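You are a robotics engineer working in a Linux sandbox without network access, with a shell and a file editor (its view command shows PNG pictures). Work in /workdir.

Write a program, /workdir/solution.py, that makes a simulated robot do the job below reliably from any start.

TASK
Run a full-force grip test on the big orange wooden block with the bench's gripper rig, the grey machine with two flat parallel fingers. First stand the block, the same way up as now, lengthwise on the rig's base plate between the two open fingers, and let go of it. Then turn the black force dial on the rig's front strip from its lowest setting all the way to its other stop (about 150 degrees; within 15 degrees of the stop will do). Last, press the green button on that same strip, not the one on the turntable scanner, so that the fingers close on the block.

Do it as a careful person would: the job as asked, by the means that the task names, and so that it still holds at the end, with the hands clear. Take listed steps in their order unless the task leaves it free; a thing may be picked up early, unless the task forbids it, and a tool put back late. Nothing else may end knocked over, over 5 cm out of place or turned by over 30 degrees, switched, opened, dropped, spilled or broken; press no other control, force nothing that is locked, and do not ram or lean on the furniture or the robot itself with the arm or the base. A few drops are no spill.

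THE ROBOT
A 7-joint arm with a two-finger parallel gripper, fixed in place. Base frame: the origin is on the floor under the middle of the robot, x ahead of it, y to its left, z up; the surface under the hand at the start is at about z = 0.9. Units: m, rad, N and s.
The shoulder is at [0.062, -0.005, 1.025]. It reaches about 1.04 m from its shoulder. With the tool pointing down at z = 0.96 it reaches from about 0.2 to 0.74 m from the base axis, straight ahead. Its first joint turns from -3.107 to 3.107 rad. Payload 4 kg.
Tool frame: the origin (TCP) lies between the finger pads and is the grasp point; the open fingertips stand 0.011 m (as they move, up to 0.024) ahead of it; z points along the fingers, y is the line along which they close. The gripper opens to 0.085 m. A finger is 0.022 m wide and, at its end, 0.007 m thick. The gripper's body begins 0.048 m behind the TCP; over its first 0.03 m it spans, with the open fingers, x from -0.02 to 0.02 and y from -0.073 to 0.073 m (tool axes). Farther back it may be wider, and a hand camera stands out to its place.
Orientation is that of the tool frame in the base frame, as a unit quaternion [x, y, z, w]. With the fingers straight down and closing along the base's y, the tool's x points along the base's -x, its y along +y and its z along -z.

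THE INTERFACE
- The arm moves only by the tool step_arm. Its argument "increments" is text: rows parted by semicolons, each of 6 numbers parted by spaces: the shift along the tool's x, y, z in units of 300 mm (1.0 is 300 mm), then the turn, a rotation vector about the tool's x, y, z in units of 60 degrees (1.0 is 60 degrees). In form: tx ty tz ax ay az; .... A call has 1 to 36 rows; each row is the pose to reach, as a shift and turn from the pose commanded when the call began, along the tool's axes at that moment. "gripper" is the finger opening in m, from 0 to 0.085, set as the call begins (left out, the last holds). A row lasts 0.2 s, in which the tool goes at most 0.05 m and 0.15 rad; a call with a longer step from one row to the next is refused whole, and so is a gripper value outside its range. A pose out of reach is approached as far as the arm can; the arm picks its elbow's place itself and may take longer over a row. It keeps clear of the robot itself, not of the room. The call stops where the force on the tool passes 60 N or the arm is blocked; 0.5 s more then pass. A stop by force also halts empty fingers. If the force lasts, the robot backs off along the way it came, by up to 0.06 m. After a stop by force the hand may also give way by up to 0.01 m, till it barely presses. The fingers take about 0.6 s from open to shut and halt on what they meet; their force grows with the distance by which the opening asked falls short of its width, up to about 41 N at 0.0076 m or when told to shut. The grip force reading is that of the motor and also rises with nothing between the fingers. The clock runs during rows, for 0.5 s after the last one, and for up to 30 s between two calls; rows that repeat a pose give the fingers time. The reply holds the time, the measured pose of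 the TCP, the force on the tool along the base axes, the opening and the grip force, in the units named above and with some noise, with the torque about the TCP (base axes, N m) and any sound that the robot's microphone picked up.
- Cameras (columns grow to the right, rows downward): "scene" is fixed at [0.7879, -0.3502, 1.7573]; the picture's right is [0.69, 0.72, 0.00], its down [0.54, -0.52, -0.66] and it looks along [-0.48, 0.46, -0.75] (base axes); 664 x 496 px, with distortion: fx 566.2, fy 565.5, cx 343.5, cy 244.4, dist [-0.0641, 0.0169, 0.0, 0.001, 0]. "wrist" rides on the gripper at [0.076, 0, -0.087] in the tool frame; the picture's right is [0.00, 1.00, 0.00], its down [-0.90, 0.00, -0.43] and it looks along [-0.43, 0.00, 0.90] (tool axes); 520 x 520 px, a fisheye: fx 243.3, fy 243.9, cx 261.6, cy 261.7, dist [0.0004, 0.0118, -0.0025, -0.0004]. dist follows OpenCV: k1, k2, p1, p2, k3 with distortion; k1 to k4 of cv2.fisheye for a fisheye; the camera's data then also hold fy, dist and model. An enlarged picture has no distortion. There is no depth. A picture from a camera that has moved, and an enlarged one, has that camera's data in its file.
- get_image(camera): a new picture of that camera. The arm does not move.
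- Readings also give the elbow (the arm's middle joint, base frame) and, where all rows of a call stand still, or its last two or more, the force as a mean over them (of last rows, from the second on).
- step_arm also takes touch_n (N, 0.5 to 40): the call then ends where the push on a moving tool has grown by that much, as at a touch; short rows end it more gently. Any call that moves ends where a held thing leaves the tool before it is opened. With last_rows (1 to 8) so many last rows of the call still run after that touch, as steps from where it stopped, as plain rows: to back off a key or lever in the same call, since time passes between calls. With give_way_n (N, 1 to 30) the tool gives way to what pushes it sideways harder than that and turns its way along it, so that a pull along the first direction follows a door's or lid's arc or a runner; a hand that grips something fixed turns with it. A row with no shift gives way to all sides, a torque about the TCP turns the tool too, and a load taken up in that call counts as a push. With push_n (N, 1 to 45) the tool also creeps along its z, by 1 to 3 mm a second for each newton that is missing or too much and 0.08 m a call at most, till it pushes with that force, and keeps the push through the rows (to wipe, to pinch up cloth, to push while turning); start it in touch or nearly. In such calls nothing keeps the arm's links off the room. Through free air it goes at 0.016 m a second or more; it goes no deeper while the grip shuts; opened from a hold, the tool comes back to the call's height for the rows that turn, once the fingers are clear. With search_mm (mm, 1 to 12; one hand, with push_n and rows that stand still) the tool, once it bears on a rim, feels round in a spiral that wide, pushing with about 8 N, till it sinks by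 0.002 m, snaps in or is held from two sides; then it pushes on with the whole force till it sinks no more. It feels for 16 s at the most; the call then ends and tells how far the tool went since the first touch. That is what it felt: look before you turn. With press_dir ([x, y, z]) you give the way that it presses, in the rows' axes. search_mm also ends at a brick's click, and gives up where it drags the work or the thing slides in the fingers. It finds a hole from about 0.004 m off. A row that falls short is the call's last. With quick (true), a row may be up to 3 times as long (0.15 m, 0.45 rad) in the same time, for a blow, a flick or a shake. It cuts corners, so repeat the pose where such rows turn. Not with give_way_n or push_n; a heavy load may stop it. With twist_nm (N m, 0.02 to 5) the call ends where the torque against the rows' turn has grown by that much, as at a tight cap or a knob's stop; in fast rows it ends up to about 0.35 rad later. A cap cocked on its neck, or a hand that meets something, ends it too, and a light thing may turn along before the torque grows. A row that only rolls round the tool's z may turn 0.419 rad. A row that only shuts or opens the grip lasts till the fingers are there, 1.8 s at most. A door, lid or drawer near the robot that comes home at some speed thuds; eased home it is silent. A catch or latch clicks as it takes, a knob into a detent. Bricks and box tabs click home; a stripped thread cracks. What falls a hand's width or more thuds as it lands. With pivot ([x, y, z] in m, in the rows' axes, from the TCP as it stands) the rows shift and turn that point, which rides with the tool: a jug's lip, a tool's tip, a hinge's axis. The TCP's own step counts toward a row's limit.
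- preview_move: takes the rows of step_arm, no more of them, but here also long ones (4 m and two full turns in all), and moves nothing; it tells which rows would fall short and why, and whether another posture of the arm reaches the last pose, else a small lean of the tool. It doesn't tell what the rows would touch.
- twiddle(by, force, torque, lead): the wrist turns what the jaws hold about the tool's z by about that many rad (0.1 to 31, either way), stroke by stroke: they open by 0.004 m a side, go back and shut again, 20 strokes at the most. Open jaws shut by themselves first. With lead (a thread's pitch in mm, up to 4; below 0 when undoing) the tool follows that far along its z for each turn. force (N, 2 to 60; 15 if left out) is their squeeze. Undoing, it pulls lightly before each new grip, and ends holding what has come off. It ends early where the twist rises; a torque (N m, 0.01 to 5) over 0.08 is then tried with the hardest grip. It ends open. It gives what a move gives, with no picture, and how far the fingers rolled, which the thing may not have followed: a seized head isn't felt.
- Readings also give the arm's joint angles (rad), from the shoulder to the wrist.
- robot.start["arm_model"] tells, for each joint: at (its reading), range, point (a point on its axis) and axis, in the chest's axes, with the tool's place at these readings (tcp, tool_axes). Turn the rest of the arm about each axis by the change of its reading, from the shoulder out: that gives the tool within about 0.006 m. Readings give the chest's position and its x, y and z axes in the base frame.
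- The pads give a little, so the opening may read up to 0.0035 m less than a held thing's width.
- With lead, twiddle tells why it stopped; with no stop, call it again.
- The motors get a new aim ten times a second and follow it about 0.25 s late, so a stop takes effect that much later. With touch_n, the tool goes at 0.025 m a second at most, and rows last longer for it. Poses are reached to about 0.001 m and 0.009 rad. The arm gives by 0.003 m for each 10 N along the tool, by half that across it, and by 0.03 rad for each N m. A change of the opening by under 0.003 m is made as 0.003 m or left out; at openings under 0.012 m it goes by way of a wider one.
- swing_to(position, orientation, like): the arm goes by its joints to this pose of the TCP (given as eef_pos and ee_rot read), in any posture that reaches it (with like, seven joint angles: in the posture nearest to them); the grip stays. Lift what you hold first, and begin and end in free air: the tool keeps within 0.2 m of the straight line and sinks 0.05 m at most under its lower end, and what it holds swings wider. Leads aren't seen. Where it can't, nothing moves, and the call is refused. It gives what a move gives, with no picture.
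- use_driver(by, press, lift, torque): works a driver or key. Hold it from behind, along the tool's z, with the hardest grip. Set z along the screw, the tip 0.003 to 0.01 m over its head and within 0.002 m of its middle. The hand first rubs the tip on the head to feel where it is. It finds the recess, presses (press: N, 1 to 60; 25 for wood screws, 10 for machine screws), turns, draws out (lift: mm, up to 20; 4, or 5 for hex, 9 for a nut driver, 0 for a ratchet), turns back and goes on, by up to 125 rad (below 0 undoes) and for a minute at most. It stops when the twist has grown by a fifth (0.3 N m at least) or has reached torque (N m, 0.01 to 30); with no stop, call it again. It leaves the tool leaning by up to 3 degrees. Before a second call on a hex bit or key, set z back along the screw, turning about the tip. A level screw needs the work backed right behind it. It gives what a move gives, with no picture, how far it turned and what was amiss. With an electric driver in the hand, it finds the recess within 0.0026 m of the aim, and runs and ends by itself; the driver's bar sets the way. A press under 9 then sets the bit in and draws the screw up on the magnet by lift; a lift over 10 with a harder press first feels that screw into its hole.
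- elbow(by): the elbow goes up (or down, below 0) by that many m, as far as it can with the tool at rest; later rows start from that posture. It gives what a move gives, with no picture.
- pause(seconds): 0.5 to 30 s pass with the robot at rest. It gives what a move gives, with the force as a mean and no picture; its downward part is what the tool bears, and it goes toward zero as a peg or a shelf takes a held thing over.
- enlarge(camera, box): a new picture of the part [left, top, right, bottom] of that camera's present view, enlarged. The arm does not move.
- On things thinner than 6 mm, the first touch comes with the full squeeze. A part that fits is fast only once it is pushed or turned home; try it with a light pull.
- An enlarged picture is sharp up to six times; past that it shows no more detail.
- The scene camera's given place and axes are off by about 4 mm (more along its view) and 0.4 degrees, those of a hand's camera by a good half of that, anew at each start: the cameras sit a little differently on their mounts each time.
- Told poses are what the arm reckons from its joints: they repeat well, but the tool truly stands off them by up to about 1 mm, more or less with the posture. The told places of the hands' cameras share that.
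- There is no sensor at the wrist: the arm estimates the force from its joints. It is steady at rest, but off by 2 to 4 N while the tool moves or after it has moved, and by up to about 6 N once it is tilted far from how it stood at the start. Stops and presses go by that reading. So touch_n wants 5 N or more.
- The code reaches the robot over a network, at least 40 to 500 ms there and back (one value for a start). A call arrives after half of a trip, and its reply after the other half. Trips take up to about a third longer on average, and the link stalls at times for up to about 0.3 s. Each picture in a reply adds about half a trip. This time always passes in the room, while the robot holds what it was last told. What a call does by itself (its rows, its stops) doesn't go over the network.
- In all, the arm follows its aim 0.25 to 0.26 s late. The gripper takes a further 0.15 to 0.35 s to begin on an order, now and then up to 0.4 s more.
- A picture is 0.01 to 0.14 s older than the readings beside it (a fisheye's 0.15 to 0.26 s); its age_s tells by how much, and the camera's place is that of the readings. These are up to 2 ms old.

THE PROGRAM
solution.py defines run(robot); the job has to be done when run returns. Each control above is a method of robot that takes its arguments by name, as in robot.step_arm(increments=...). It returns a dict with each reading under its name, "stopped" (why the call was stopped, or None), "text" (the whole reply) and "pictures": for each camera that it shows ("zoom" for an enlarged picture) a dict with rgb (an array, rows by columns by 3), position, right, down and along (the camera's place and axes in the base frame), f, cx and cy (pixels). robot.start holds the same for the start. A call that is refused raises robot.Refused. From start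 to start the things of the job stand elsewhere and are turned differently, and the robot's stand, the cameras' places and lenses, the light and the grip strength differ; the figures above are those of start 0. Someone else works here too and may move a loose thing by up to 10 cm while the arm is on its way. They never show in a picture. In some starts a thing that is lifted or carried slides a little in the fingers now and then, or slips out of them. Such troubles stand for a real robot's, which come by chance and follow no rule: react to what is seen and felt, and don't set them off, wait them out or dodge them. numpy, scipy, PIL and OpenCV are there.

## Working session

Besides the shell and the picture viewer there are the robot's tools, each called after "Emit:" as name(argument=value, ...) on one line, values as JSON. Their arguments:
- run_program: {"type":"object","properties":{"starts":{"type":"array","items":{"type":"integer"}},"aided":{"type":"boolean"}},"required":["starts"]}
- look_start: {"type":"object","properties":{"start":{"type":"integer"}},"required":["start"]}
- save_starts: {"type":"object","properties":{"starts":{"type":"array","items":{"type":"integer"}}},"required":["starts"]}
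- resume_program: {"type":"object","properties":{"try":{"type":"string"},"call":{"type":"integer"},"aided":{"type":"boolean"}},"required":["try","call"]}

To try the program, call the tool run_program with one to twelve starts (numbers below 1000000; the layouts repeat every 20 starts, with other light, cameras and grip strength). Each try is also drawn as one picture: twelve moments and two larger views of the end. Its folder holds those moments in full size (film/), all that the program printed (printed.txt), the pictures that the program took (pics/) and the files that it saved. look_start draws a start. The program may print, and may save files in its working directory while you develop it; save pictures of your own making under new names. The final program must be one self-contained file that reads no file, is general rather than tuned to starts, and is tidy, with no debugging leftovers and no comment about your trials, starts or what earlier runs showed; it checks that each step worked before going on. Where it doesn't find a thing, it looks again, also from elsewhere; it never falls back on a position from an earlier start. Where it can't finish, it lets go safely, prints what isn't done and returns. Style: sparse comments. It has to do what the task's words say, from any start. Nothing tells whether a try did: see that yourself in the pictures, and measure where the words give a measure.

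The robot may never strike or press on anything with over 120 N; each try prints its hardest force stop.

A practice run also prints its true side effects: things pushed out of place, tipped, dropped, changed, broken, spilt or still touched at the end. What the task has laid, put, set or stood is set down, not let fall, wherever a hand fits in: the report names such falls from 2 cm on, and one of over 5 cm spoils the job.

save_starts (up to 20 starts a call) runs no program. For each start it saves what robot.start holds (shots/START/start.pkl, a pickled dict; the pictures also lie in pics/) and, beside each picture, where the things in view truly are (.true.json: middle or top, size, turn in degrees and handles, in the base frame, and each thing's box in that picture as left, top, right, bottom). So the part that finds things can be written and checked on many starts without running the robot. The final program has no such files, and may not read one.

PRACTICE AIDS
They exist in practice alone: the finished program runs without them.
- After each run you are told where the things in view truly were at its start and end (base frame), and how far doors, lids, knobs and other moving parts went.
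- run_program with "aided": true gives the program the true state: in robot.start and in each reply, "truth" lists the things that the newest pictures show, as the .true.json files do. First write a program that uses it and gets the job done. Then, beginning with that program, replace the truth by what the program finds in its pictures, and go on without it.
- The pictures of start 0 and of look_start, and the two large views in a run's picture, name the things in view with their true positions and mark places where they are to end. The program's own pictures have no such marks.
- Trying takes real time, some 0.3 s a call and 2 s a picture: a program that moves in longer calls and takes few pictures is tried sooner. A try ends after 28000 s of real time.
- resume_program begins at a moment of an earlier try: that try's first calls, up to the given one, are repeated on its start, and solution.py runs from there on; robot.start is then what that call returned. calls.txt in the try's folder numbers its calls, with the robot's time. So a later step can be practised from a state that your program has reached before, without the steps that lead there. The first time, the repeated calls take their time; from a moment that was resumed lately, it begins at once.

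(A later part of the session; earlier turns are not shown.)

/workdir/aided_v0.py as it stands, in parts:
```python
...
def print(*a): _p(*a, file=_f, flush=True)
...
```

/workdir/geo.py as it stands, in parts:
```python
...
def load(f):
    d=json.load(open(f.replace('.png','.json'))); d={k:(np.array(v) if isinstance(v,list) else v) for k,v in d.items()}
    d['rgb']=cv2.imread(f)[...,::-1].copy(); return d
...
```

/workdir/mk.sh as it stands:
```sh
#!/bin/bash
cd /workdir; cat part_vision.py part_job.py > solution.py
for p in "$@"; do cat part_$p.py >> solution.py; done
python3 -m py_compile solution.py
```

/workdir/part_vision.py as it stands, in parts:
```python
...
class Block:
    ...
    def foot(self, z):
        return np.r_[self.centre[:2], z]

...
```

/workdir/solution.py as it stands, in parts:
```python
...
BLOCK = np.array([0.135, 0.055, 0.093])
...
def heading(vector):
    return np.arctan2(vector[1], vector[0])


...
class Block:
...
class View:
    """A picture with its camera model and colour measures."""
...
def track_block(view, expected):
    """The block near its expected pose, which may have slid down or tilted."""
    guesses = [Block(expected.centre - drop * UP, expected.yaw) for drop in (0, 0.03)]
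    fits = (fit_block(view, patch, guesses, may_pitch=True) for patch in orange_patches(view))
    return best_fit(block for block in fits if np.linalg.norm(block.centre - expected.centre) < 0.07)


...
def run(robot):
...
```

```bash
cd /workdir && cat > after.py <<'E'
import sys,glob,json,numpy as np
from PIL import Image
from multiprocessing import Pool
import solution as S
def one(run):
    out=[]
    for j in sorted(glob.glob(run+'/pics/*_wrist.json'))[1:]:
        p=json.load(open(j)); p={k:(np.array(v) if isinstance(v,list) else v) for k,v in p.items()}
        p['rgb']=np.array(Image.open(j[:-4]+'png').convert('RGB'))
        y=p['right']; z=0.9026*p['along']-0.4305*p['down']; x=np.cross(y,z)
        tcp=p['position']-0.076*x+0.087*z
        if tcp[2]>1.047:
            if not out or out[-1]!='|': out.append('|')
            continue
        yaw=S.heading(-x)
        b=S.track_block(S.View(p),S.Block(tcp+(0.026-S.BLOCK[2]/2)*S.UP,yaw))
        out.append('?' if b is None else f'{(b.centre[2]+S.BLOCK[2]/2-tcp[2])*1000:.0f}'+(f'p{b.pitch/S.DEG:.0f}' if abs(b.pitch)>4*S.DEG else ''))
    return run[5:]+' '+' '.join(out)
if __name__=='__main__':
    for l in Pool(4).map(one,sys.argv[1:]): print(l)
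E
python3 after.py runs/016_* runs/017_*
```

```text
016_start2000 | 29 30 30 30 30 31 31 31 31 31 31 31 31 31 30 30 30 31 31 31 | ? ? |
016_start2001 | 28 28 28 28 28 28 28 28 28 28 28 28 28 28 27 27 28 28 28 29 | ? ? |
016_start2002 | 24 27 27 27 27 27 27 27 27 27 27 27 27 27 27 27 28 28 | ? ? | ? ? |
016_start2003 | 20 22 22 22 22 22 22 22 22 22 22 22 22 22 22 22 23 23 23 | ? ? |
016_start2004 | 24 26 26 26 26 27 26 26 26 26 26 26 26 26 26 26 27 27 27 | ? ? |
016_start2005 | 22 24 24 -14 -14 | 22 24 24 23 23 24 24 24 24 23 24 24 24 20 20 19 19 19 20 20 20 | ? ? |
016_start2006 | 24 28 28 28 28 28 29 29 29 29 29 28 28 29 29 29 29 | ? ? |
016_start2007 | 27 28 8 8 | 27 28 28 28 28 -11 -13 | 26 27 27 27 27 28 27 21 21 21 21 21 21 9 9 10 10 10 | ? ? |
016_start2008 | 20 26 26 26 26 26 26 26 26 26 26 26 25 25 26 26 27 27 -32 -27 | ? ? |
016_start2009 | 20 23 24 24 23 25 25 25 24 24 24 24 24 24 24 24 26 25 25 | ? ? |
017_start2010 | 25 27 26 27 26 27 27 27 27 27 27 27 27 27 27 27 27 28 -28 -23 | ? ? |
017_start2011 | 24 28 28 28 28 29 28 28 26 26 26 21 21 21 21 21 21 21 22 | ? ? |
017_start2012 | 26 25 25 25 25 26 26 25 26 25 26 25 25 25 25 25 25 26 26 26 | ? ? |
017_start2013 | 26 29 28 -10 -10 | 26 28 28 28 28 29 -10 -10 | 25 28 28 28 28 -11 -11 | 25 29 29 29 29 29 29 29 29 29 29 29 29 29 28 28 29 1 1 1 1 1 2 | ? ? |
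017_start2014 | 21 22 22 22 23 23 23 23 23 23 23 23 23 23 23 24 24 24 | ? ? |
017_start2015 | 22 24 24 24 24 24 24 25 25 25 24 24 24 24 25 25 25 -41 -37 | ? ? |
017_start2016 | 20 19 19 19 19 20 20 20 19 20 20 19 20 19 19 19 20 20 20 | ? ? |
017_start2017 | 19 22 22 22 22 22 -18 -18 | 18 22 22 -15 -14 | 19 22 22 22 22 22 22 -15 | 18 22 21 21 21 22 22 22 22 22 22 22 21 22 22 22 22 -30 -27 | ? ? |
017_start2018 | 23 25 6 6 | 24 25 25 25 25 25 25 25 25 25 25 25 25 25 27 26 26 | ? ? |
017_start2019 | 28 29 29 29 29 29 29 -10 -9 | 27 28 28 28 -11 -10 | 27 28 28 28 28 28 28 28 28 25 25 25 24 24 25 25 26 26 | ? ? |
```

View /workdir/runs/017_start2013/film.png

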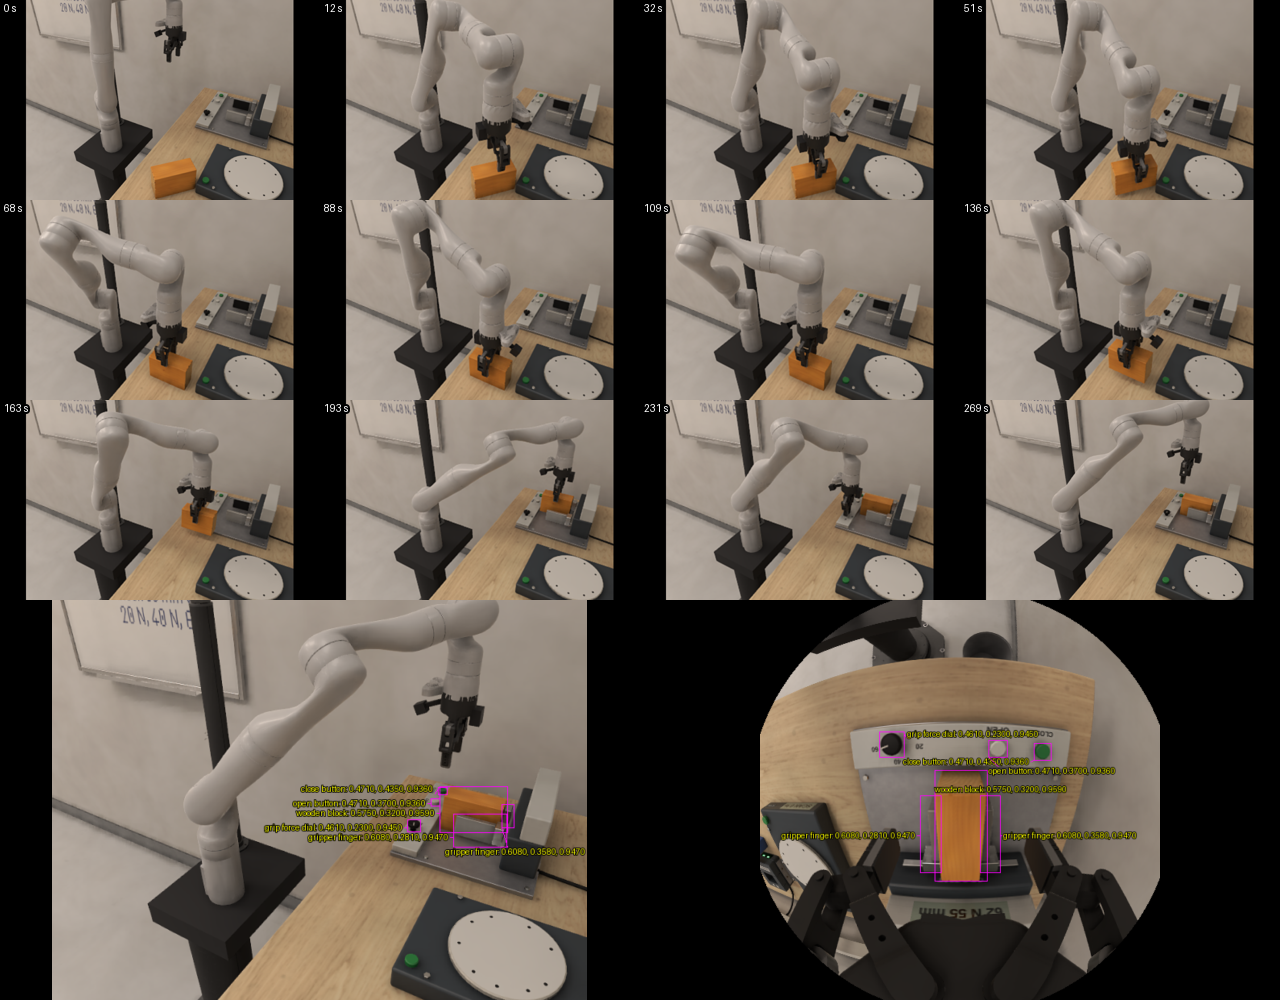

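Emit:
run_program(starts=[31400,31401,31402,31403,31404,31405,31406,31407,31408,31409,31410,31411])

```text
start 31400: the program ran to its end; ended at 208 s after 139 calls; force stops 0; side effects: none; picture: runs/018_start31400/film.png
truly, at the start (base frame, m): wooden block middle [0.488, -0.159, 0.946], turned -103.0 degrees; gripper test bed top [0.576, 0.32, 0.912], turned 180.0 degrees; grip force dial middle [0.461, 0.23, 0.945], turned to -75.0 degrees (shut -75.0, open 75.0); close button middle [0.471, 0.435, 0.936], slid to -0.0 (shut 0.0, open 0.004); scan button middle [0.591, -0.145, 0.951], slid to -0.0 (shut 0.0, open 0.004); scanner turntable middle [0.721, -0.06, 0.952], turned to 0.0 degrees (shut 0.0, open 360.0); gripper finger middle [0.608, 0.257, 0.947], slid to 0.0 (shut 0.0, open 0.05)
truly, at the end (base frame, m): wooden block middle [0.576, 0.32, 0.959], turned 180.0 degrees; grip force dial middle [0.461, 0.23, 0.945], turned to 75.0 degrees (shut -75.0, open 75.0); close button middle [0.471, 0.435, 0.936], slid to -0.0 (shut 0.0, open 0.004); open button middle [0.471, 0.37, 0.936], slid to -0.0 (shut 0.0, open 0.004); gripper finger middle [0.608, 0.281, 0.947], slid to 0.0245 (shut 0.0, open 0.05); gripper finger middle [0.608, 0.358, 0.947], slid to 0.0245 (shut 0.0, open 0.05)
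truly, parts that move: grip force dial turns from -75 (shut) to 75 (open) degrees: -75 at the start, -75 to 75 on the way, 75 at the end; close button slides from 0 (shut) to 4 (open) mm: -0 at the start, -0 to 3.5 on the way, -0 at the end; scan button slides from 0 (shut) to 4 (open) mm: -0 at the start, -0 to -0 on the way, -0 at the end; scanner turntable turns from 0 (shut) to 360 (open) degrees: 0 at the start, 0 to 0 on the way, 0 at the end; gripper finger slides from 0 (shut) to 50 (open) mm: 0 at the start, 0 to 24.5 on the way, 24.5 at the end; open button slides from 0 (shut) to 4 (open) mm: -0 at the start, -0 to -0 on the way, -0 at the end
Done: the block is in the rig, the dial is at its stop and the fingers are closed.

start 31401: the program ran to its end; ended at 125 s after 84 calls; force stops 0; side effects: none; picture: runs/018_start31401/film.png
truly, at the start (base frame, m): wooden block middle [0.456, -0.163, 0.946], turned -62.0 degrees; gripper test bed top [0.526, 0.32, 0.912], turned 180.0 degrees; grip force dial middle [0.411, 0.23, 0.945], turned to -75.0 degrees (shut -75.0, open 75.0); close button middle [0.421, 0.435, 0.936], slid to -0.0 (shut 0.0, open 0.004); open button middle [0.421, 0.37, 0.936], slid to -0.0 (shut 0.0, open 0.004); gripper finger middle [0.558, 0.257, 0.947], slid to 0.0 (shut 0.0, open 0.05); gripper finger middle [0.558, 0.383, 0.947], slid to 0.0 (shut 0.0, open 0.05)
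truly, at the end (base frame, m): wooden block middle [0.526, 0.32, 0.959], turned 0.0 degrees; grip force dial middle [0.411, 0.23, 0.945], turned to 73.8 degrees (shut -75.0, open 75.0); close button middle [0.421, 0.435, 0.936], slid to -0.0 (shut 0.0, open 0.004); open button middle [0.421, 0.37, 0.936], slid to -0.0 (shut 0.0, open 0.004); gripper finger middle [0.558, 0.358, 0.947], slid to 0.0245 (shut 0.0, open 0.05); gripper finger middle [0.558, 0.281, 0.947], slid to 0.0245 (shut 0.0, open 0.05)
truly, parts that move: grip force dial turns from -75 (shut) to 75 (open) degrees: -75 at the start, -75 to 73.8 on the way, 73.8 at the end; close button slides from 0 (shut) to 4 (open) mm: -0 at the start, -0 to 3.6 on the way, -0 at the end; open button slides from 0 (shut) to 4 (open) mm: -0 at the start, -0 to -0 on the way, -0 at the end; gripper finger slides from 0 (shut) to 50 (open) mm: 0 at the start, 0 to 24.5 on the way, 24.5 at the end; scan button slides from 0 (shut) to 4 (open) mm: -0 at the start, -0 to -0 on the way, -0 at the end; scanner turntable turns from 0 (shut) to 360 (open) degrees: 0 at the start, 0 to 0 on the way, 0 at the end; left workbench drawer slides from 0 (shut) to 465 (open) mm: 0 at the start, 0 to 0 on the way, 0 at the end
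Done: the block is in the rig, the dial is at its stop and the fingers are closed.

start 31402: the program ran to its end; ended at 127 s after 83 calls; force stops 0; side effects: none; picture: runs/018_start31402/film.png
truly, at the start (base frame, m): wooden block middle [0.526, -0.097, 0.946], turned 150.0 degrees; gripper test bed top [0.626, 0.27, 0.912], turned 180.0 degrees; grip force dial middle [0.511, 0.18, 0.945], turned to -75.0 degrees (shut -75.0, open 75.0); close button middle [0.521, 0.385, 0.936], slid to -0.0 (shut 0.0, open 0.004); open button middle [0.521, 0.32, 0.936], slid to -0.0 (shut 0.0, open 0.004)
truly, at the end (base frame, m): wooden block middle [0.626, 0.27, 0.959], turned 180.0 degrees; grip force dial middle [0.511, 0.18, 0.945], turned to 74.4 degrees (shut -75.0, open 75.0); close button middle [0.521, 0.385, 0.936], slid to -0.0 (shut 0.0, open 0.004); open button middle [0.521, 0.32, 0.936], slid to -0.0 (shut 0.0, open 0.004); gripper finger middle [0.658, 0.308, 0.947], slid to 0.0245 (shut 0.0, open 0.05); gripper finger middle [0.658, 0.231, 0.947], slid to 0.0245 (shut 0.0, open 0.05)
truly, parts that move: grip force dial turns from -75 (shut) to 75 (open) degrees: -75 at the start, -75 to 74.4 on the way, 74.4 at the end; close button slides from 0 (shut) to 4 (open) mm: -0 at the start, -0 to 3.5 on the way, -0 at the end; open button slides from 0 (shut) to 4 (open) mm: -0 at the start, -0 to -0 on the way, -0 at the end; gripper finger slides from 0 (shut) to 50 (open) mm: 0 at the start, 0 to 24.5 on the way, 24.5 at the end; scan button slides from 0 (shut) to 4 (open) mm: -0 at the start, -0 to -0 on the way, -0 at the end; scanner turntable turns from 0 (shut) to 360 (open) degrees: 0 at the start, 0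 to 0 on the way, 0 at the end
Done: the block is in the rig, the dial is at its stop and the fingers are closed.

start 31403: the program ran to its end; ended at 138 s after 81 calls; force stops 0; side effects: none; picture: runs/018_start31403/film.png
truly, at the start (base frame, m): wooden block middle [0.447, -0.067, 0.946], turned 14.0 degrees; gripper test bed top [0.576, 0.32, 0.912], turned 180.0 degrees; grip force dial middle [0.461, 0.23, 0.945], turned to -75.0 degrees (shut -75.0, open 75.0); close button middle [0.471, 0.435, 0.936], slid to -0.0 (shut 0.0, open 0.004); scan button middle [0.591, -0.145, 0.951], slid to -0.0 (shut 0.0, open 0.004); scanner turntable middle [0.721, -0.06, 0.952], turned to 0.0 degrees (shut 0.0, open 360.0)
truly, at the end (base frame, m): wooden block middle [0.575, 0.32, 0.959], turned 180.0 degrees; grip force dial middle [0.461, 0.23, 0.945], turned to 75.0 degrees (shut -75.0, open 75.0); close button middle [0.471, 0.435, 0.936], slid to -0.0 (shut 0.0, open 0.004); open button middle [0.471, 0.37, 0.936], slid to -0.0 (shut 0.0, open 0.004); gripper finger middle [0.608, 0.281, 0.947], slid to 0.0245 (shut 0.0, open 0.05); gripper finger middle [0.608, 0.358, 0.947], slid to 0.0245 (shut 0.0, open 0.05)
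truly, parts that move: grip force dial turns from -75 (shut) to 75 (open) degrees: -75 at the start, -75 to 75 on the way, 75 at the end; close button slides from 0 (shut) to 4 (open) mm: -0 at the start, -0 to 3.5 on the way, -0 at the end; scan button slides from 0 (shut) to 4 (open) mm: -0 at the start, -0 to -0 on the way, -0 at the end; scanner turntable turns from 0 (shut) to 360 (open) degrees: 0 at the start, 0 to 0 on the way, 0 at the end; open button slides from 0 (shut) to 4 (open) mm: -0 at the start, -0 to -0 on the way, -0 at the end; gripper finger slides from 0 (shut) to 50 (open) mm: 0 at the start, 0 to 24.5 on the way, 24.5 at the end
Done: the block is in the rig, the dial is at its stop and the fingers are closed.

start 31404: the program ran to its end; ended at 136 s after 93 calls; force stops 0; side effects: block tipped; block was dropped, not set down; picture: runs/018_start31404/film.png
truly, at the start (base frame, m): wooden block middle [0.47, -0.12, 0.946], turned 127.0 degrees; gripper test bed top [0.576, 0.32, 0.912], turned 180.0 degrees; grip force dial middle [0.461, 0.23, 0.945], turned to -75.0 degrees (shut -75.0, open 75.0); close button middle [0.471, 0.435, 0.936], slid to -0.0 (shut 0.0, open 0.004); open button middle [0.471, 0.37, 0.936], slid to -0.0 (shut 0.0, open 0.004); gripper finger middle [0.608, 0.257, 0.947], slid to 0.0 (shut 0.0, open 0.05); gripper finger middle [0.608, 0.383, 0.947], slid to 0.0 (shut 0.0, open 0.05)
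truly, at the end (base frame, m): wooden block middle [0.422, 0.356, 0.954], turned 21.0 degrees; gripper test bed top [0.576, 0.32, 0.912], turned 180.0 degrees; grip force dial middle [0.461, 0.23, 0.945], turned to -74.9 degrees (shut -75.0, open 75.0); close button middle [0.471, 0.435, 0.936], slid to -0.0 (shut 0.0, open 0.004); gripper finger middle [0.608, 0.383, 0.947], slid to -0.0 (shut 0.0, open 0.05); gripper finger middle [0.608, 0.257, 0.947], slid to -0.0 (shut 0.0, open 0.05)
truly, parts that move: grip force dial turns from -75 (shut) to 75 (open) degrees: -75 at the start, -75 to -74.9 on the way, -74.9 at the end; close button slides from 0 (shut) to 4 (open) mm: -0 at the start, -0 to -0 on the way, -0 at the end; open button slides from 0 (shut) to 4 (open) mm: -0 at the start, -0 to 1.9 on the way, 1.8 at the end; gripper finger slides from 0 (shut) to 50 (open) mm: 0 at the start, 0 to 0 on the way, -0 at the end; scan button slides from 0 (shut) to 4 (open) mm: -0 at the start, -0 to -0 on the way, -0 at the end; scanner turntable turns from 0 (shut) to 360 (open) degrees: 0 at the start, 0 to 0 on the way, 0 at the end
Not done: stand the block in the rig, turn the dial to its stop, close the fingers (the block was not found standing upright within reach).

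start 31405: the program ran to its end; ended at 132 s after 78 calls; force stops 0; side effects: none; picture: runs/018_start31405/film.png
truly, at the start (base frame, m): wooden block middle [0.421, -0.081, 0.946], turned -72.0 degrees; gripper test bed top [0.526, 0.32, 0.912], turned 180.0 degrees; grip force dial middle [0.411, 0.23, 0.945], turned to -75.0 degrees (shut -75.0, open 75.0); close button middle [0.421, 0.435, 0.936], slid to -0.0 (shut 0.0, open 0.004); open button middle [0.421, 0.37, 0.936], slid to -0.0 (shut 0.0, open 0.004)
truly, at the end (base frame, m): wooden block middle [0.526, 0.32, 0.958], turned 0.0 degrees; grip force dial middle [0.411, 0.23, 0.945], turned to 73.6 degrees (shut -75.0, open 75.0); close button middle [0.421, 0.435, 0.936], slid to -0.0 (shut 0.0, open 0.004); open button middle [0.421, 0.37, 0.936], slid to -0.0 (shut 0.0, open 0.004); gripper finger middle [0.558, 0.281, 0.947], slid to 0.0245 (shut 0.0, open 0.05); gripper finger middle [0.558, 0.358, 0.947], slid to 0.0245 (shut 0.0, open 0.05)
truly, parts that move: grip force dial turns from -75 (shut) to 75 (open) degrees: -75 at the start, -75 to 73.6 on the way, 73.6 at the end; close button slides from 0 (shut) to 4 (open) mm: -0 at the start, -0 to 3.5 on the way, -0 at the end; open button slides from 0 (shut) to 4 (open) mm: -0 at the start, -0 to -0 on the way, -0 at the end; gripper finger slides from 0 (shut) to 50 (open) mm: 0 at the start, 0 to 24.5 on the way, 24.5 at the end; scanner turntable turns from 0 (shut) to 360 (open) degrees: 0 at the start, 0 to 0 on the way, 0 at the end; left workbench drawer slides from 0 (shut) to 465 (open) mm: 0 at the start, 0 to 0 on the way, 0 at the end; scan button slides from 0 (shut) to 4 (open) mm: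 -0 at the start, -0 to -0 on the way, -0 at the end
Done: the block is in the rig, the dial is at its stop and the fingers are closed.

start 31406: the program ran to its end; ended at 152 s after 83 calls; force stops 0; side effects: none; picture: runs/018_start31406/film.png
truly, at the start (base frame, m): wooden block middle [0.485, 0.048, 0.946], turned 4.0 degrees; gripper test bed top [0.576, 0.27, 0.912], turned 180.0 degrees; grip force dial middle [0.461, 0.18, 0.945], turned to -75.0 degrees (shut -75.0, open 75.0); close button middle [0.471, 0.385, 0.936], slid to -0.0 (shut 0.0, open 0.004); scan button middle [0.591, -0.195, 0.951], slid to -0.0 (shut 0.0, open 0.004); scanner turntable middle [0.721, -0.11, 0.952], turned to 0.0 degrees (shut 0.0, open 360.0); gripper finger middle [0.608, 0.207, 0.947], slid to 0.0 (shut 0.0, open 0.05)
truly, at the end (base frame, m): wooden block middle [0.575, 0.27, 0.959], turned 180.0 degrees; grip force dial middle [0.461, 0.18, 0.945], turned to 75.0 degrees (shut -75.0, open 75.0); close button middle [0.471, 0.385, 0.936], slid to -0.0 (shut 0.0, open 0.004); open button middle [0.471, 0.32, 0.936], slid to -0.0 (shut 0.0, open 0.004); gripper finger middle [0.608, 0.231, 0.947], slid to 0.0245 (shut 0.0, open 0.05); gripper finger middle [0.608, 0.308, 0.947], slid to 0.0245 (shut 0.0, open 0.05)
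truly, parts that move: grip force dial turns from -75 (shut) to 75 (open) degrees: -75 at the start, -75 to 75 on the way, 75 at the end; close button slides from 0 (shut) to 4 (open) mm: -0 at the start, -0 to 3.4 on the way, -0 at the end; scan button slides from 0 (shut) to 4 (open) mm: -0 at the start, -0 to -0 on the way, -0 at the end; scanner turntable turns from 0 (shut) to 360 (open) degrees: 0 at the start, 0 to 0 on the way, 0 at the end; gripper finger slides from 0 (shut) to 50 (open) mm: 0 at the start, 0 to 24.5 on the way, 24.5 at the end; open button slides from 0 (shut) to 4 (open) mm: -0 at the start, -0 to -0 on the way, -0 at the end
Done: the block is in the rig, the dial is at its stop and the fingers are closed.

start 31407: the program ran to its end; ended at 127 s after 73 calls; force stops 0; side effects: none; picture: runs/018_start31407/film.png
truly, at the start (base frame, m): wooden block middle [0.454, -0.015, 0.946], turned 56.0 degrees; gripper test bed top [0.526, 0.27, 0.912], turned 180.0 degrees; grip force dial middle [0.411, 0.18, 0.945], turned to -75.0 degrees (shut -75.0, open 75.0); close button middle [0.421, 0.385, 0.936], slid to -0.0 (shut 0.0, open 0.004); open button middle [0.421, 0.32, 0.936], slid to -0.0 (shut 0.0, open 0.004); gripper finger middle [0.558, 0.207, 0.947], slid to 0.0 (shut 0.0, open 0.05); gripper finger middle [0.558, 0.333, 0.947], slid to 0.0 (shut 0.0, open 0.05)
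truly, at the end (base frame, m): wooden block middle [0.525, 0.27, 0.959], turned 180.0 degrees; grip force dial middle [0.411, 0.18, 0.945], turned to 73.6 degrees (shut -75.0, open 75.0); close button middle [0.421, 0.385, 0.936], slid to -0.0 (shut 0.0, open 0.004); open button middle [0.421, 0.32, 0.936], slid to -0.0 (shut 0.0, open 0.004); gripper finger middle [0.558, 0.231, 0.947], slid to 0.0245 (shut 0.0, open 0.05); gripper finger middle [0.558, 0.308, 0.947], slid to 0.0245 (shut 0.0, open 0.05)
truly, parts that move: grip force dial turns from -75 (shut) to 75 (open) degrees: -75 at the start, -75 to 73.6 on the way, 73.6 at the end; close button slides from 0 (shut) to 4 (open) mm: -0 at the start, -0 to 3.5 on the way, -0 at the end; open button slides from 0 (shut) to 4 (open) mm: -0 at the start, -0 to -0 on the way, -0 at the end; gripper finger slides from 0 (shut) to 50 (open) mm: 0 at the start, 0 to 24.5 on the way, 24.5 at the end; scan button slides from 0 (shut) to 4 (open) mm: -0 at the start, -0 to -0 on the way, -0 at the end; scanner turntable turns from 0 (shut) to 360 (open) degrees: 0 at the start, 0 to 0 on the way, 0 at the end
Done: the block is in the rig, the dial is at its stop and the fingers are closed.

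start 31408: the program ran to its end; ended at 132 s after 85 calls; force stops 0; side effects: none; picture: runs/018_start31408/film.png
truly, at the start (base frame, m): wooden block middle [0.542, -0.045, 0.946], turned -11.0 degrees; gripper test bed top [0.626, 0.32, 0.912], turned 180.0 degrees; grip force dial middle [0.511, 0.23, 0.945], turned to -75.0 degrees (shut -75.0, open 75.0); close button middle [0.521, 0.435, 0.936], slid to -0.0 (shut 0.0, open 0.004); scan button middle [0.641, -0.145, 0.951], slid to -0.0 (shut 0.0, open 0.004); gripper finger middle [0.658, 0.257, 0.947], slid to 0.0 (shut 0.0, open 0.05)
truly, at the end (base frame, m): wooden block middle [0.626, 0.32, 0.959], turned 0.0 degrees; grip force dial middle [0.511, 0.23, 0.945], turned to 73.8 degrees (shut -75.0, open 75.0); close button middle [0.521, 0.435, 0.936], slid to -0.0 (shut 0.0, open 0.004); open button middle [0.521, 0.37, 0.936], slid to -0.0 (shut 0.0, open 0.004); gripper finger middle [0.658, 0.281, 0.947], slid to 0.0245 (shut 0.0, open 0.05); gripper finger middle [0.658, 0.358, 0.947], slid to 0.0245 (shut 0.0, open 0.05)
truly, parts that move: grip force dial turns from -75 (shut) to 75 (open) degrees: -75 at the start, -75 to 73.8 on the way, 73.8 at the end; close button slides from 0 (shut) to 4 (open) mm: -0 at the start, -0 to 3.5 on the way, -0 at the end; scan button slides from 0 (shut) to 4 (open) mm: -0 at the start, -0 to -0 on the way, -0 at the end; gripper finger slides from 0 (shut) to 50 (open) mm: 0 at the start, 0 to 24.5 on the way, 24.5 at the end; open button slides from 0 (shut) to 4 (open) mm: -0 at the start, -0 to -0 on the way, -0 at the end; scanner turntable turns from 0 (shut) to 360 (open) degrees: 0 at the start, 0 to 0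 on the way, 0 at the end
Done: the block is in the rig, the dial is at its stop and the fingers are closed.

start 31409: the program ran to its end; ended at 215 s after 146 calls; force stops 0; side effects: none; picture: runs/018_start31409/film.png
truly, at the start (base frame, m): wooden block middle [0.554, -0.1, 0.946], turned -116.0 degrees; gripper test bed top [0.626, 0.27, 0.912], turned 180.0 degrees; grip force dial middle [0.511, 0.18, 0.945], turned to -75.0 degrees (shut -75.0, open 75.0); close button middle [0.521, 0.385, 0.936], slid to -0.0 (shut 0.0, open 0.004); open button middle [0.521, 0.32, 0.936], slid to -0.0 (shut 0.0, open 0.004)
truly, at the end (base frame, m): wooden block middle [0.625, 0.27, 0.959], turned 180.0 degrees; grip force dial middle [0.511, 0.18, 0.945], turned to 75.0 degrees (shut -75.0, open 75.0); close button middle [0.521, 0.385, 0.936], slid to -0.0 (shut 0.0, open 0.004); open button middle [0.521, 0.32, 0.936], slid to -0.0 (shut 0.0, open 0.004); gripper finger middle [0.658, 0.231, 0.947], slid to 0.0245 (shut 0.0, open 0.05); gripper finger middle [0.658, 0.308, 0.947], slid to 0.0245 (shut 0.0, open 0.05)
truly, parts that move: grip force dial turns from -75 (shut) to 75 (open) degrees: -75 at the start, -75 to 75 on the way, 75 at the end; close button slides from 0 (shut) to 4 (open) mm: -0 at the start, -0 to 3.5 on the way, -0 at the end; open button slides from 0 (shut) to 4 (open) mm: -0 at the start, -0 to -0 on the way, -0 at the end; gripper finger slides from 0 (shut) to 50 (open) mm: 0 at the start, 0 to 24.5 on the way, 24.5 at the end; scan button slides from 0 (shut) to 4 (open) mm: -0 at the start, -0 to -0 on the way, -0 at the end; scanner turntable turns from 0 (shut) to 360 (open) degrees: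 0 at the start, 0 to 0 on the way, 0 at the end
Done: the block is in the rig, the dial is at its stop and the fingers are closed.

start 31410: the program ran to its end; ended at 127 s after 77 calls; force stops 0; side effects: none; picture: runs/018_start31410/film.png
truly, at the start (base frame, m): wooden block middle [0.562, 0.003, 0.946], turned 76.0 degrees; gripper test bed top [0.626, 0.32, 0.912], turned 180.0 degrees; grip force dial middle [0.511, 0.23, 0.945], turned to -75.0 degrees (shut -75.0, open 75.0); close button middle [0.521, 0.435, 0.936], slid to -0.0 (shut 0.0, open 0.004); open button middle [0.521, 0.37, 0.936], slid to -0.0 (shut 0.0, open 0.004)
truly, at the end (base frame, m): wooden block middle [0.626, 0.32, 0.959], turned 180.0 degrees; grip force dial middle [0.511, 0.23, 0.945], turned to 73.9 degrees (shut -75.0, open 75.0); close button middle [0.521, 0.435, 0.936], slid to -0.0 (shut 0.0, open 0.004); open button middle [0.521, 0.37, 0.936], slid to -0.0 (shut 0.0, open 0.004); gripper finger middle [0.658, 0.281, 0.947], slid to 0.0245 (shut 0.0, open 0.05); gripper finger middle [0.658, 0.358, 0.947], slid to 0.0245 (shut 0.0, open 0.05)
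truly, parts that move: grip force dial turns from -75 (shut) to 75 (open) degrees: -75 at the start, -75 to 73.9 on the way, 73.9 at the end; close button slides from 0 (shut) to 4 (open) mm: -0 at the start, -0 to 3.4 on the way, -0 at the end; open button slides from 0 (shut) to 4 (open) mm: -0 at the start, -0 to -0 on the way, -0 at the end; gripper finger slides from 0 (shut) to 50 (open) mm: 0 at the start, 0 to 24.5 on the way, 24.5 at the end; scan button slides from 0 (shut) to 4 (open) mm: -0 at the start, -0 to -0 on the way, -0 at the end; scanner turntable turns from 0 (shut) to 360 (open) degrees: 0 at the start, 0 to 0 on the way, 0 at the end
Done: the block is in the rig, the dial is at its stop and the fingers are closed.

start 31411: the program ran to its end; ended at 125 s after 84 calls; force stops 0; side effects: none; picture: runs/018_start31411/film.png
truly, at the start (base frame, m): wooden block middle [0.394, -0.032, 0.946], turned -46.0 degrees; grip force dial middle [0.411, 0.23, 0.945], turned to -75.0 degrees (shut -75.0, open 75.0); close button middle [0.421, 0.435, 0.936], slid to -0.0 (shut 0.0, open 0.004); gripper finger middle [0.558, 0.257, 0.947], slid to 0.0 (shut 0.0, open 0.05); open button middle [0.421, 0.37, 0.936], slid to -0.0 (shut 0.0, open 0.004); gripper finger middle [0.558, 0.383, 0.947], slid to 0.0 (shut 0.0, open 0.05); scan button middle [0.541, -0.145, 0.951], slid to -0.0 (shut 0.0, open 0.004); scanner turntable middle [0.671, -0.06, 0.952], turned to 0.0 degrees (shut 0.0, open 360.0)
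truly, at the end (base frame, m): wooden block middle [0.526, 0.32, 0.958], turned 0.0 degrees; grip force dial middle [0.411, 0.23, 0.945], turned to 74.5 degrees (shut -75.0, open 75.0); close button middle [0.421, 0.435, 0.936], slid to -0.0 (shut 0.0, open 0.004); open button middle [0.421, 0.37, 0.936], slid to -0.0 (shut 0.0, open 0.004); gripper finger middle [0.558, 0.358, 0.947], slid to 0.0245 (shut 0.0, open 0.05); gripper finger middle [0.558, 0.281, 0.947], slid to 0.0245 (shut 0.0, open 0.05)
truly, parts that move: grip force dial turns from -75 (shut) to 75 (open) degrees: -75 at the start, -75 to 74.5 on the way, 74.5 at the end; close button slides from 0 (shut) to 4 (open) mm: -0 at the start, -0 to 3.5 on the way, -0 at the end; gripper finger slides from 0 (shut) to 50 (open) mm: 0 at the start, 0 to 24.5 on the way, 24.5 at the end; open button slides from 0 (shut) to 4 (open) mm: -0 at the start, -0 to -0 on the way, -0 at the end; scan button slides from 0 (shut) to 4 (open) mm: -0 at the start, -0 to -0 on the way, -0 at the end; scanner turntable turns from 0 (shut) to 360 (open) degrees: 0 at the start, 0 to 0 on the way, 0 at the end
Done: the block is in the rig, the dial is at its stop and the fingers are closed.
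```

View /workdir/runs/018_start31404/film.png

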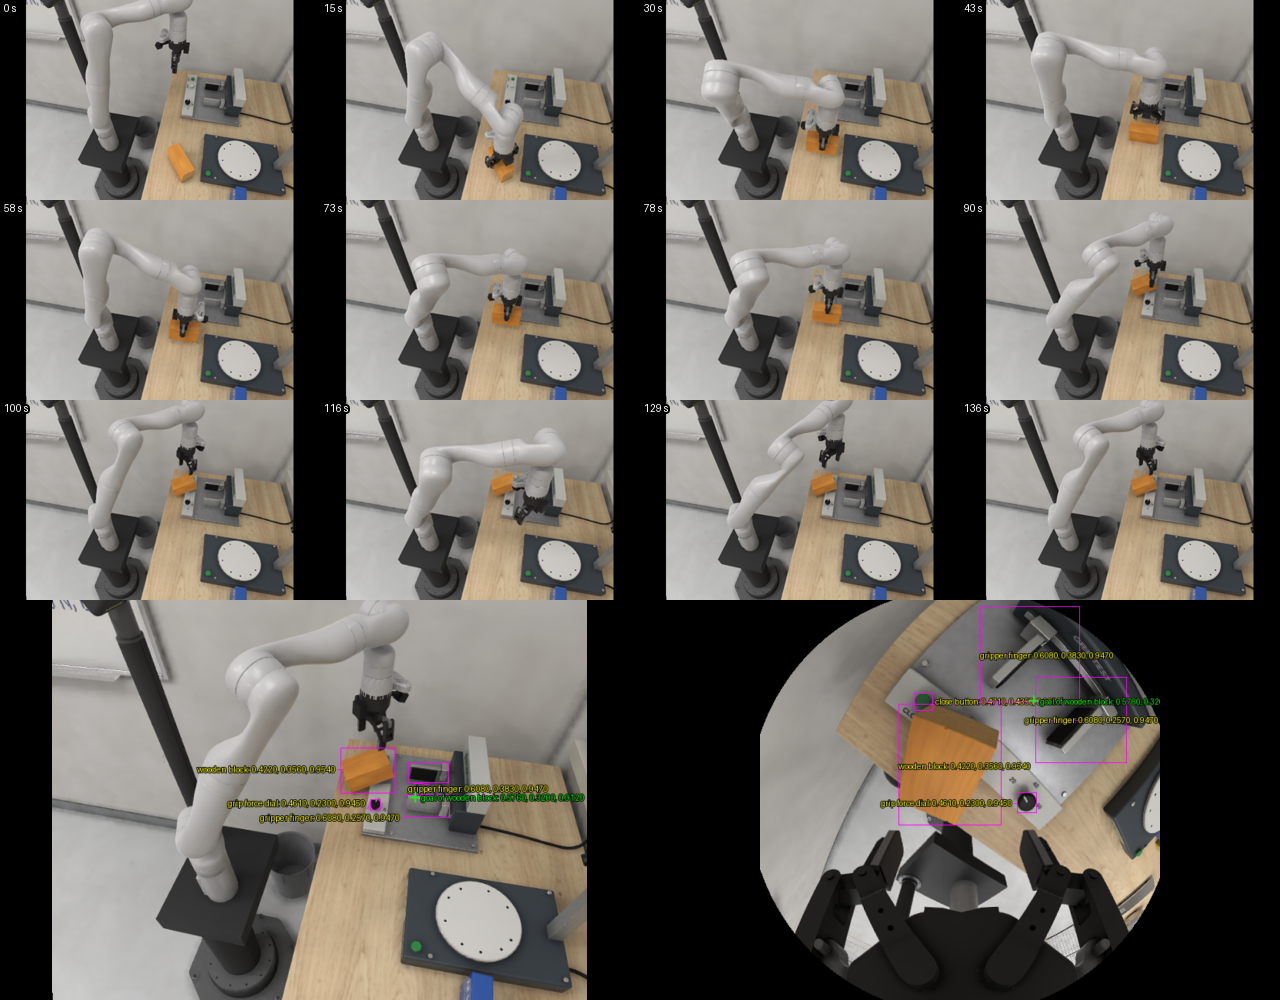

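```bash
cd /workdir && cp solution.py solution_v1.py && cp part_job.py part_job_v1.py && cp part_vision.py part_vision_v1.py && python3 after.py runs/018_* ; ./mk.sh debug
```

```text
018_start31400 | 25 27 27 27 -12 -11 | 25 26 7 8 | 24 27 27 27 27 -12 -12 | 24 27 27 27 27 27 27 27 27 27 27 27 27 27 26 26 27 27 27 28 | ? ? |
018_start31401 | 18 21 21 21 21 21 21 21 21 21 21 21 21 21 21 21 21 21 22 22 22 | ? ? |
018_start31402 | 19 | 19 22 22 22 22 22 22 21 22 22 22 22 22 22 22 23 23 23 | ? ? |
018_start31403 | 19 22 22 22 22 23 22 22 22 22 22 22 22 22 22 22 23 23 23 | ? ? |
018_start31404 | 21 21 21 21 21 22 22 -17 -17 | 20 22 22 22 22 23 22 -16 -16 -17 |
018_start31405 | 23 26 25 26 25 26 26 26 26 26 25 26 26 25 25 25 26 26 26 | ? ? |
018_start31406 | ? | 21 26 26 26 26 26 26 26 26 26 26 26 26 26 27 27 27 | ? ? |
018_start31407 | 21 24 24 24 24 25 24 25 25 25 25 25 25 25 25 26 26 | ? ? |
018_start31408 | ? | 25 27 27 27 27 27 27 27 27 27 27 27 27 27 27 27 28 -28 -27 | ? ? |
018_start31409 | 20 22 22 22 22 -17 -17 | 19 22 22 18 18 18 18 -23 | 19 22 22 22 22 -17 -16 | 20 22 22 22 22 22 23 22 23 22 22 22 22 22 22 23 23 23 | ? ? |
018_start31410 | 24 24 24 24 25 25 26 25 25 25 25 25 25 25 25 27 26 26 -26 -27 | ? ? |
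018_start31411 | 24 25 25 25 25 25 25 25 25 25 25 25 25 25 25 25 21 21 21 | ? ? |
```

Emit:
run_program(starts=[31404], aided=true)

```text
start 31404: the program ran to its end; ended at 123 s after 78 calls; force stops 0; side effects: none; picture: runs/019_start31404/film.png
truly, at the start (base frame, m): wooden block middle [0.47, -0.12, 0.946], turned 127.0 degrees; gripper test bed top [0.576, 0.32, 0.912], turned 180.0 degrees; grip force dial middle [0.461, 0.23, 0.945], turned to -75.0 degrees (shut -75.0, open 75.0); close button middle [0.471, 0.435, 0.936], slid to -0.0 (shut 0.0, open 0.004); open button middle [0.471, 0.37, 0.936], slid to -0.0 (shut 0.0, open 0.004); gripper finger middle [0.608, 0.257, 0.947], slid to 0.0 (shut 0.0, open 0.05); gripper finger middle [0.608, 0.383, 0.947], slid to 0.0 (shut 0.0, open 0.05)
truly, at the end (base frame, m): wooden block middle [0.576, 0.32, 0.959], turned 180.0 degrees; grip force dial middle [0.461, 0.23, 0.945], turned to 75.0 degrees (shut -75.0, open 75.0); close button middle [0.471, 0.435, 0.936], slid to -0.0 (shut 0.0, open 0.004); open button middle [0.471, 0.37, 0.936], slid to -0.0 (shut 0.0, open 0.004); gripper finger middle [0.608, 0.281, 0.947], slid to 0.0245 (shut 0.0, open 0.05); gripper finger middle [0.608, 0.358, 0.947], slid to 0.0245 (shut 0.0, open 0.05)
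truly, parts that move: grip force dial turns from -75 (shut) to 75 (open) degrees: -75 at the start, -75 to 75 on the way, 75 at the end; close button slides from 0 (shut) to 4 (open) mm: -0 at the start, -0 to 3.5 on the way, -0 at the end; open button slides from 0 (shut) to 4 (open) mm: -0 at the start, -0 to -0 on the way, -0 at the end; gripper finger slides from 0 (shut) to 50 (open) mm: 0 at the start, 0 to 24.5 on the way, 24.5 at the end; scan button slides from 0 (shut) to 4 (open) mm: -0 at the start, -0 to -0 on the way, -0 at the end; scanner turntable turns from 0 (shut) to 360 (open) degrees: 0 at the start, 0 to 0 on the way, 0 at the end
Done: the block is in the rig, the dial is at its stop and the fingers are closed.
```

```bash
cd /workdir && cat > after2.py <<'E'
import sys,glob,json,numpy as np
from PIL import Image
import solution_v1 as S
run=sys.argv[1]; rig=np.array(eval(sys.argv[2]))
for j in sorted(glob.glob(run+'/pics/*_wrist.json'))[1:]:
    p=json.load(open(j)); p={k:(np.array(v) if isinstance(v,list) else v) for k,v in p.items()}
    p['rgb']=np.array(Image.open(j[:-4]+'png').convert('RGB'))
    y=p['right']; z=0.9026*p['along']-0.4305*p['down']; x=np.cross(y,z)
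    tcp=p['position']-0.076*x+0.087*z
    yaw=S.heading(-x)
    b=S.track_block(S.View(p),S.Block(tcp+(0.026-S.BLOCK[2]/2)*S.UP,yaw)) if tcp[2]<1.075 else None
    print(j[-14:-11],np.round((tcp-rig)*1000),round(yaw/S.DEG), b and (np.round((b.foot(b.bottom)-rig)*1000),round(b.yaw/S.DEG),round(b.pitch/S.DEG),round(b.score,2)))
E
python3 after2.py runs/018_start31404 "[0.576,0.32,0.912]" | sed -n 12,32p; sed -n 48,68p runs/018_start31404/calls.txt | tr '\n' ';'; python3 after2.py runs/018_start31409 "[0.626,0.27,0.912]" | sed -n 12,26p
```

```text
029 [-106. -288.   94.] 0 (array([-106., -288.,  -17.]), 0, 0, np.float64(0.97))
032 [-106. -288.   93.] 0 (array([-106., -288.,  -17.]), 0, 0, np.float64(0.97))
035 [-106. -287.  148.] 0 None
039 [-105. -289.  145.] -179 None
043 [-114. -289.   55.] -179 (array([-114., -289.,  -19.]), -180, 0, np.float64(0.88))
046 [-114. -289.   52.] -179 (array([-114., -289.,  -19.]), -180, 0, np.float64(0.9))
049 [-114. -289.   71.] -179 (array([-114., -289.,    0.]), -179, 0, np.float64(0.9))
051 [-113. -289.   91.] -179 (array([-114., -288.,   20.]), -179, 0, np.float64(0.91))
053 [-104. -289.   92.] -179 (array([-104., -289.,   22.]), -179, 0, np.float64(0.9))
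057 [-103. -289.   93.] 0 (array([-103., -289.,   22.]), 0, 0, np.float64(0.99))
060 [-106. -209.   92.] 0 (array([-106., -210.,   21.]), 0, 0, np.float64(0.99))
062 [-106. -195.   92.] 0 (array([-106., -196.,  -17.]), 0, 0, np.float64(0.93))
064 [-106. -195.  111.] 1 (array([-106., -196.,    2.]), 0, 0, np.float64(0.96))
066 [-106. -196.  130.] 1 (array([-106., -196.,   21.]), 0, 0, np.float64(0.96))
069 [-106. -195.  141.] 1 (array([-106., -196.,   31.]), 0, 0, np.float64(0.96))
071 [-106. -142.  141.] 1 (array([-105., -142.,   32.]), 1, 0, np.float64(0.93))
074 [-106. -142.  154.] 0 (array([-105., -142.,   45.]), 0, 0, np.float64(0.96))
076 [-107.  -90.  155.] 1 (array([-106.,  -90.,   45.]), 1, 0, np.float64(0.96))
079 [-107.  -44.  156.] 1 None
080 [-107.  -44.  156.] 1 None
083 [-107.  -44.  156.] 1 None
48 68.2 s step_arm;49 68.4 s get_image;50 72.6 s step_arm;51 72.7 s get_image;52 74.5 s step_arm;53 74.6 s get_image;54 76.0 s step_arm;55 76.1 s get_image;56 77.5 s step_arm;57 77.7 s get_image;58 79.1 s step_arm;59 79.2 s get_image;60 82.4 s step_arm;61 82.5 s get_image;62 83.9 s step_arm;63 84.1 s get_image;64 87.2 s step_arm;65 87.3 s get_image;66 89.8 s step_arm;67 89.9 s get_image;68 90.3 s get_image;030 [-115. -367.  148.] 0 None
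034 [-111. -371.  147.] 179 None
038 [-111. -364.   56.] 179 (array([-113., -364.,  -18.]), 179, 1, np.float64(0.77))
042 [-111. -364.   54.] 180 (array([-112., -361.,  -18.]), 178, 1, np.float64(0.79))
044 [-111. -364.   73.] 180 (array([-113., -360.,    1.]), 179, 1, np.float64(0.79))
046 [-111. -364.   92.] 180 (array([-112., -361.,   16.]), 179, 1, np.float64(0.76))
049 [-111. -364.   97.] 180 (array([-113., -360.,   20.]), 179, 1, np.float64(0.76))
051 [-112. -365.   97.] 180 (array([-113., -362.,   21.]), 179, 1, np.float64(0.75))
055 [-114. -358.   97.] 0 (array([-112., -361.,   21.]), -1, 1, np.float64(0.99))
058 [-114. -339.  101.] 0 (array([-114., -346.,  -16.]), -1, 1, np.float64(0.97))
061 [-115. -340.  149.] -1 None
065 [-114. -344.  147.] 180 None
069 [-114. -338.   56.] 179 (array([-116., -338.,  -18.]), 179, 1, np.float64(0.74))
073 [-114. -339.   54.] 179 (array([-116., -335.,  -18.]), 178, 1, np.float64(0.8))
075 [-114. -338.   73.] 179 (array([-116., -335.,    1.]), 178, 0, np.float64(0.8))
```

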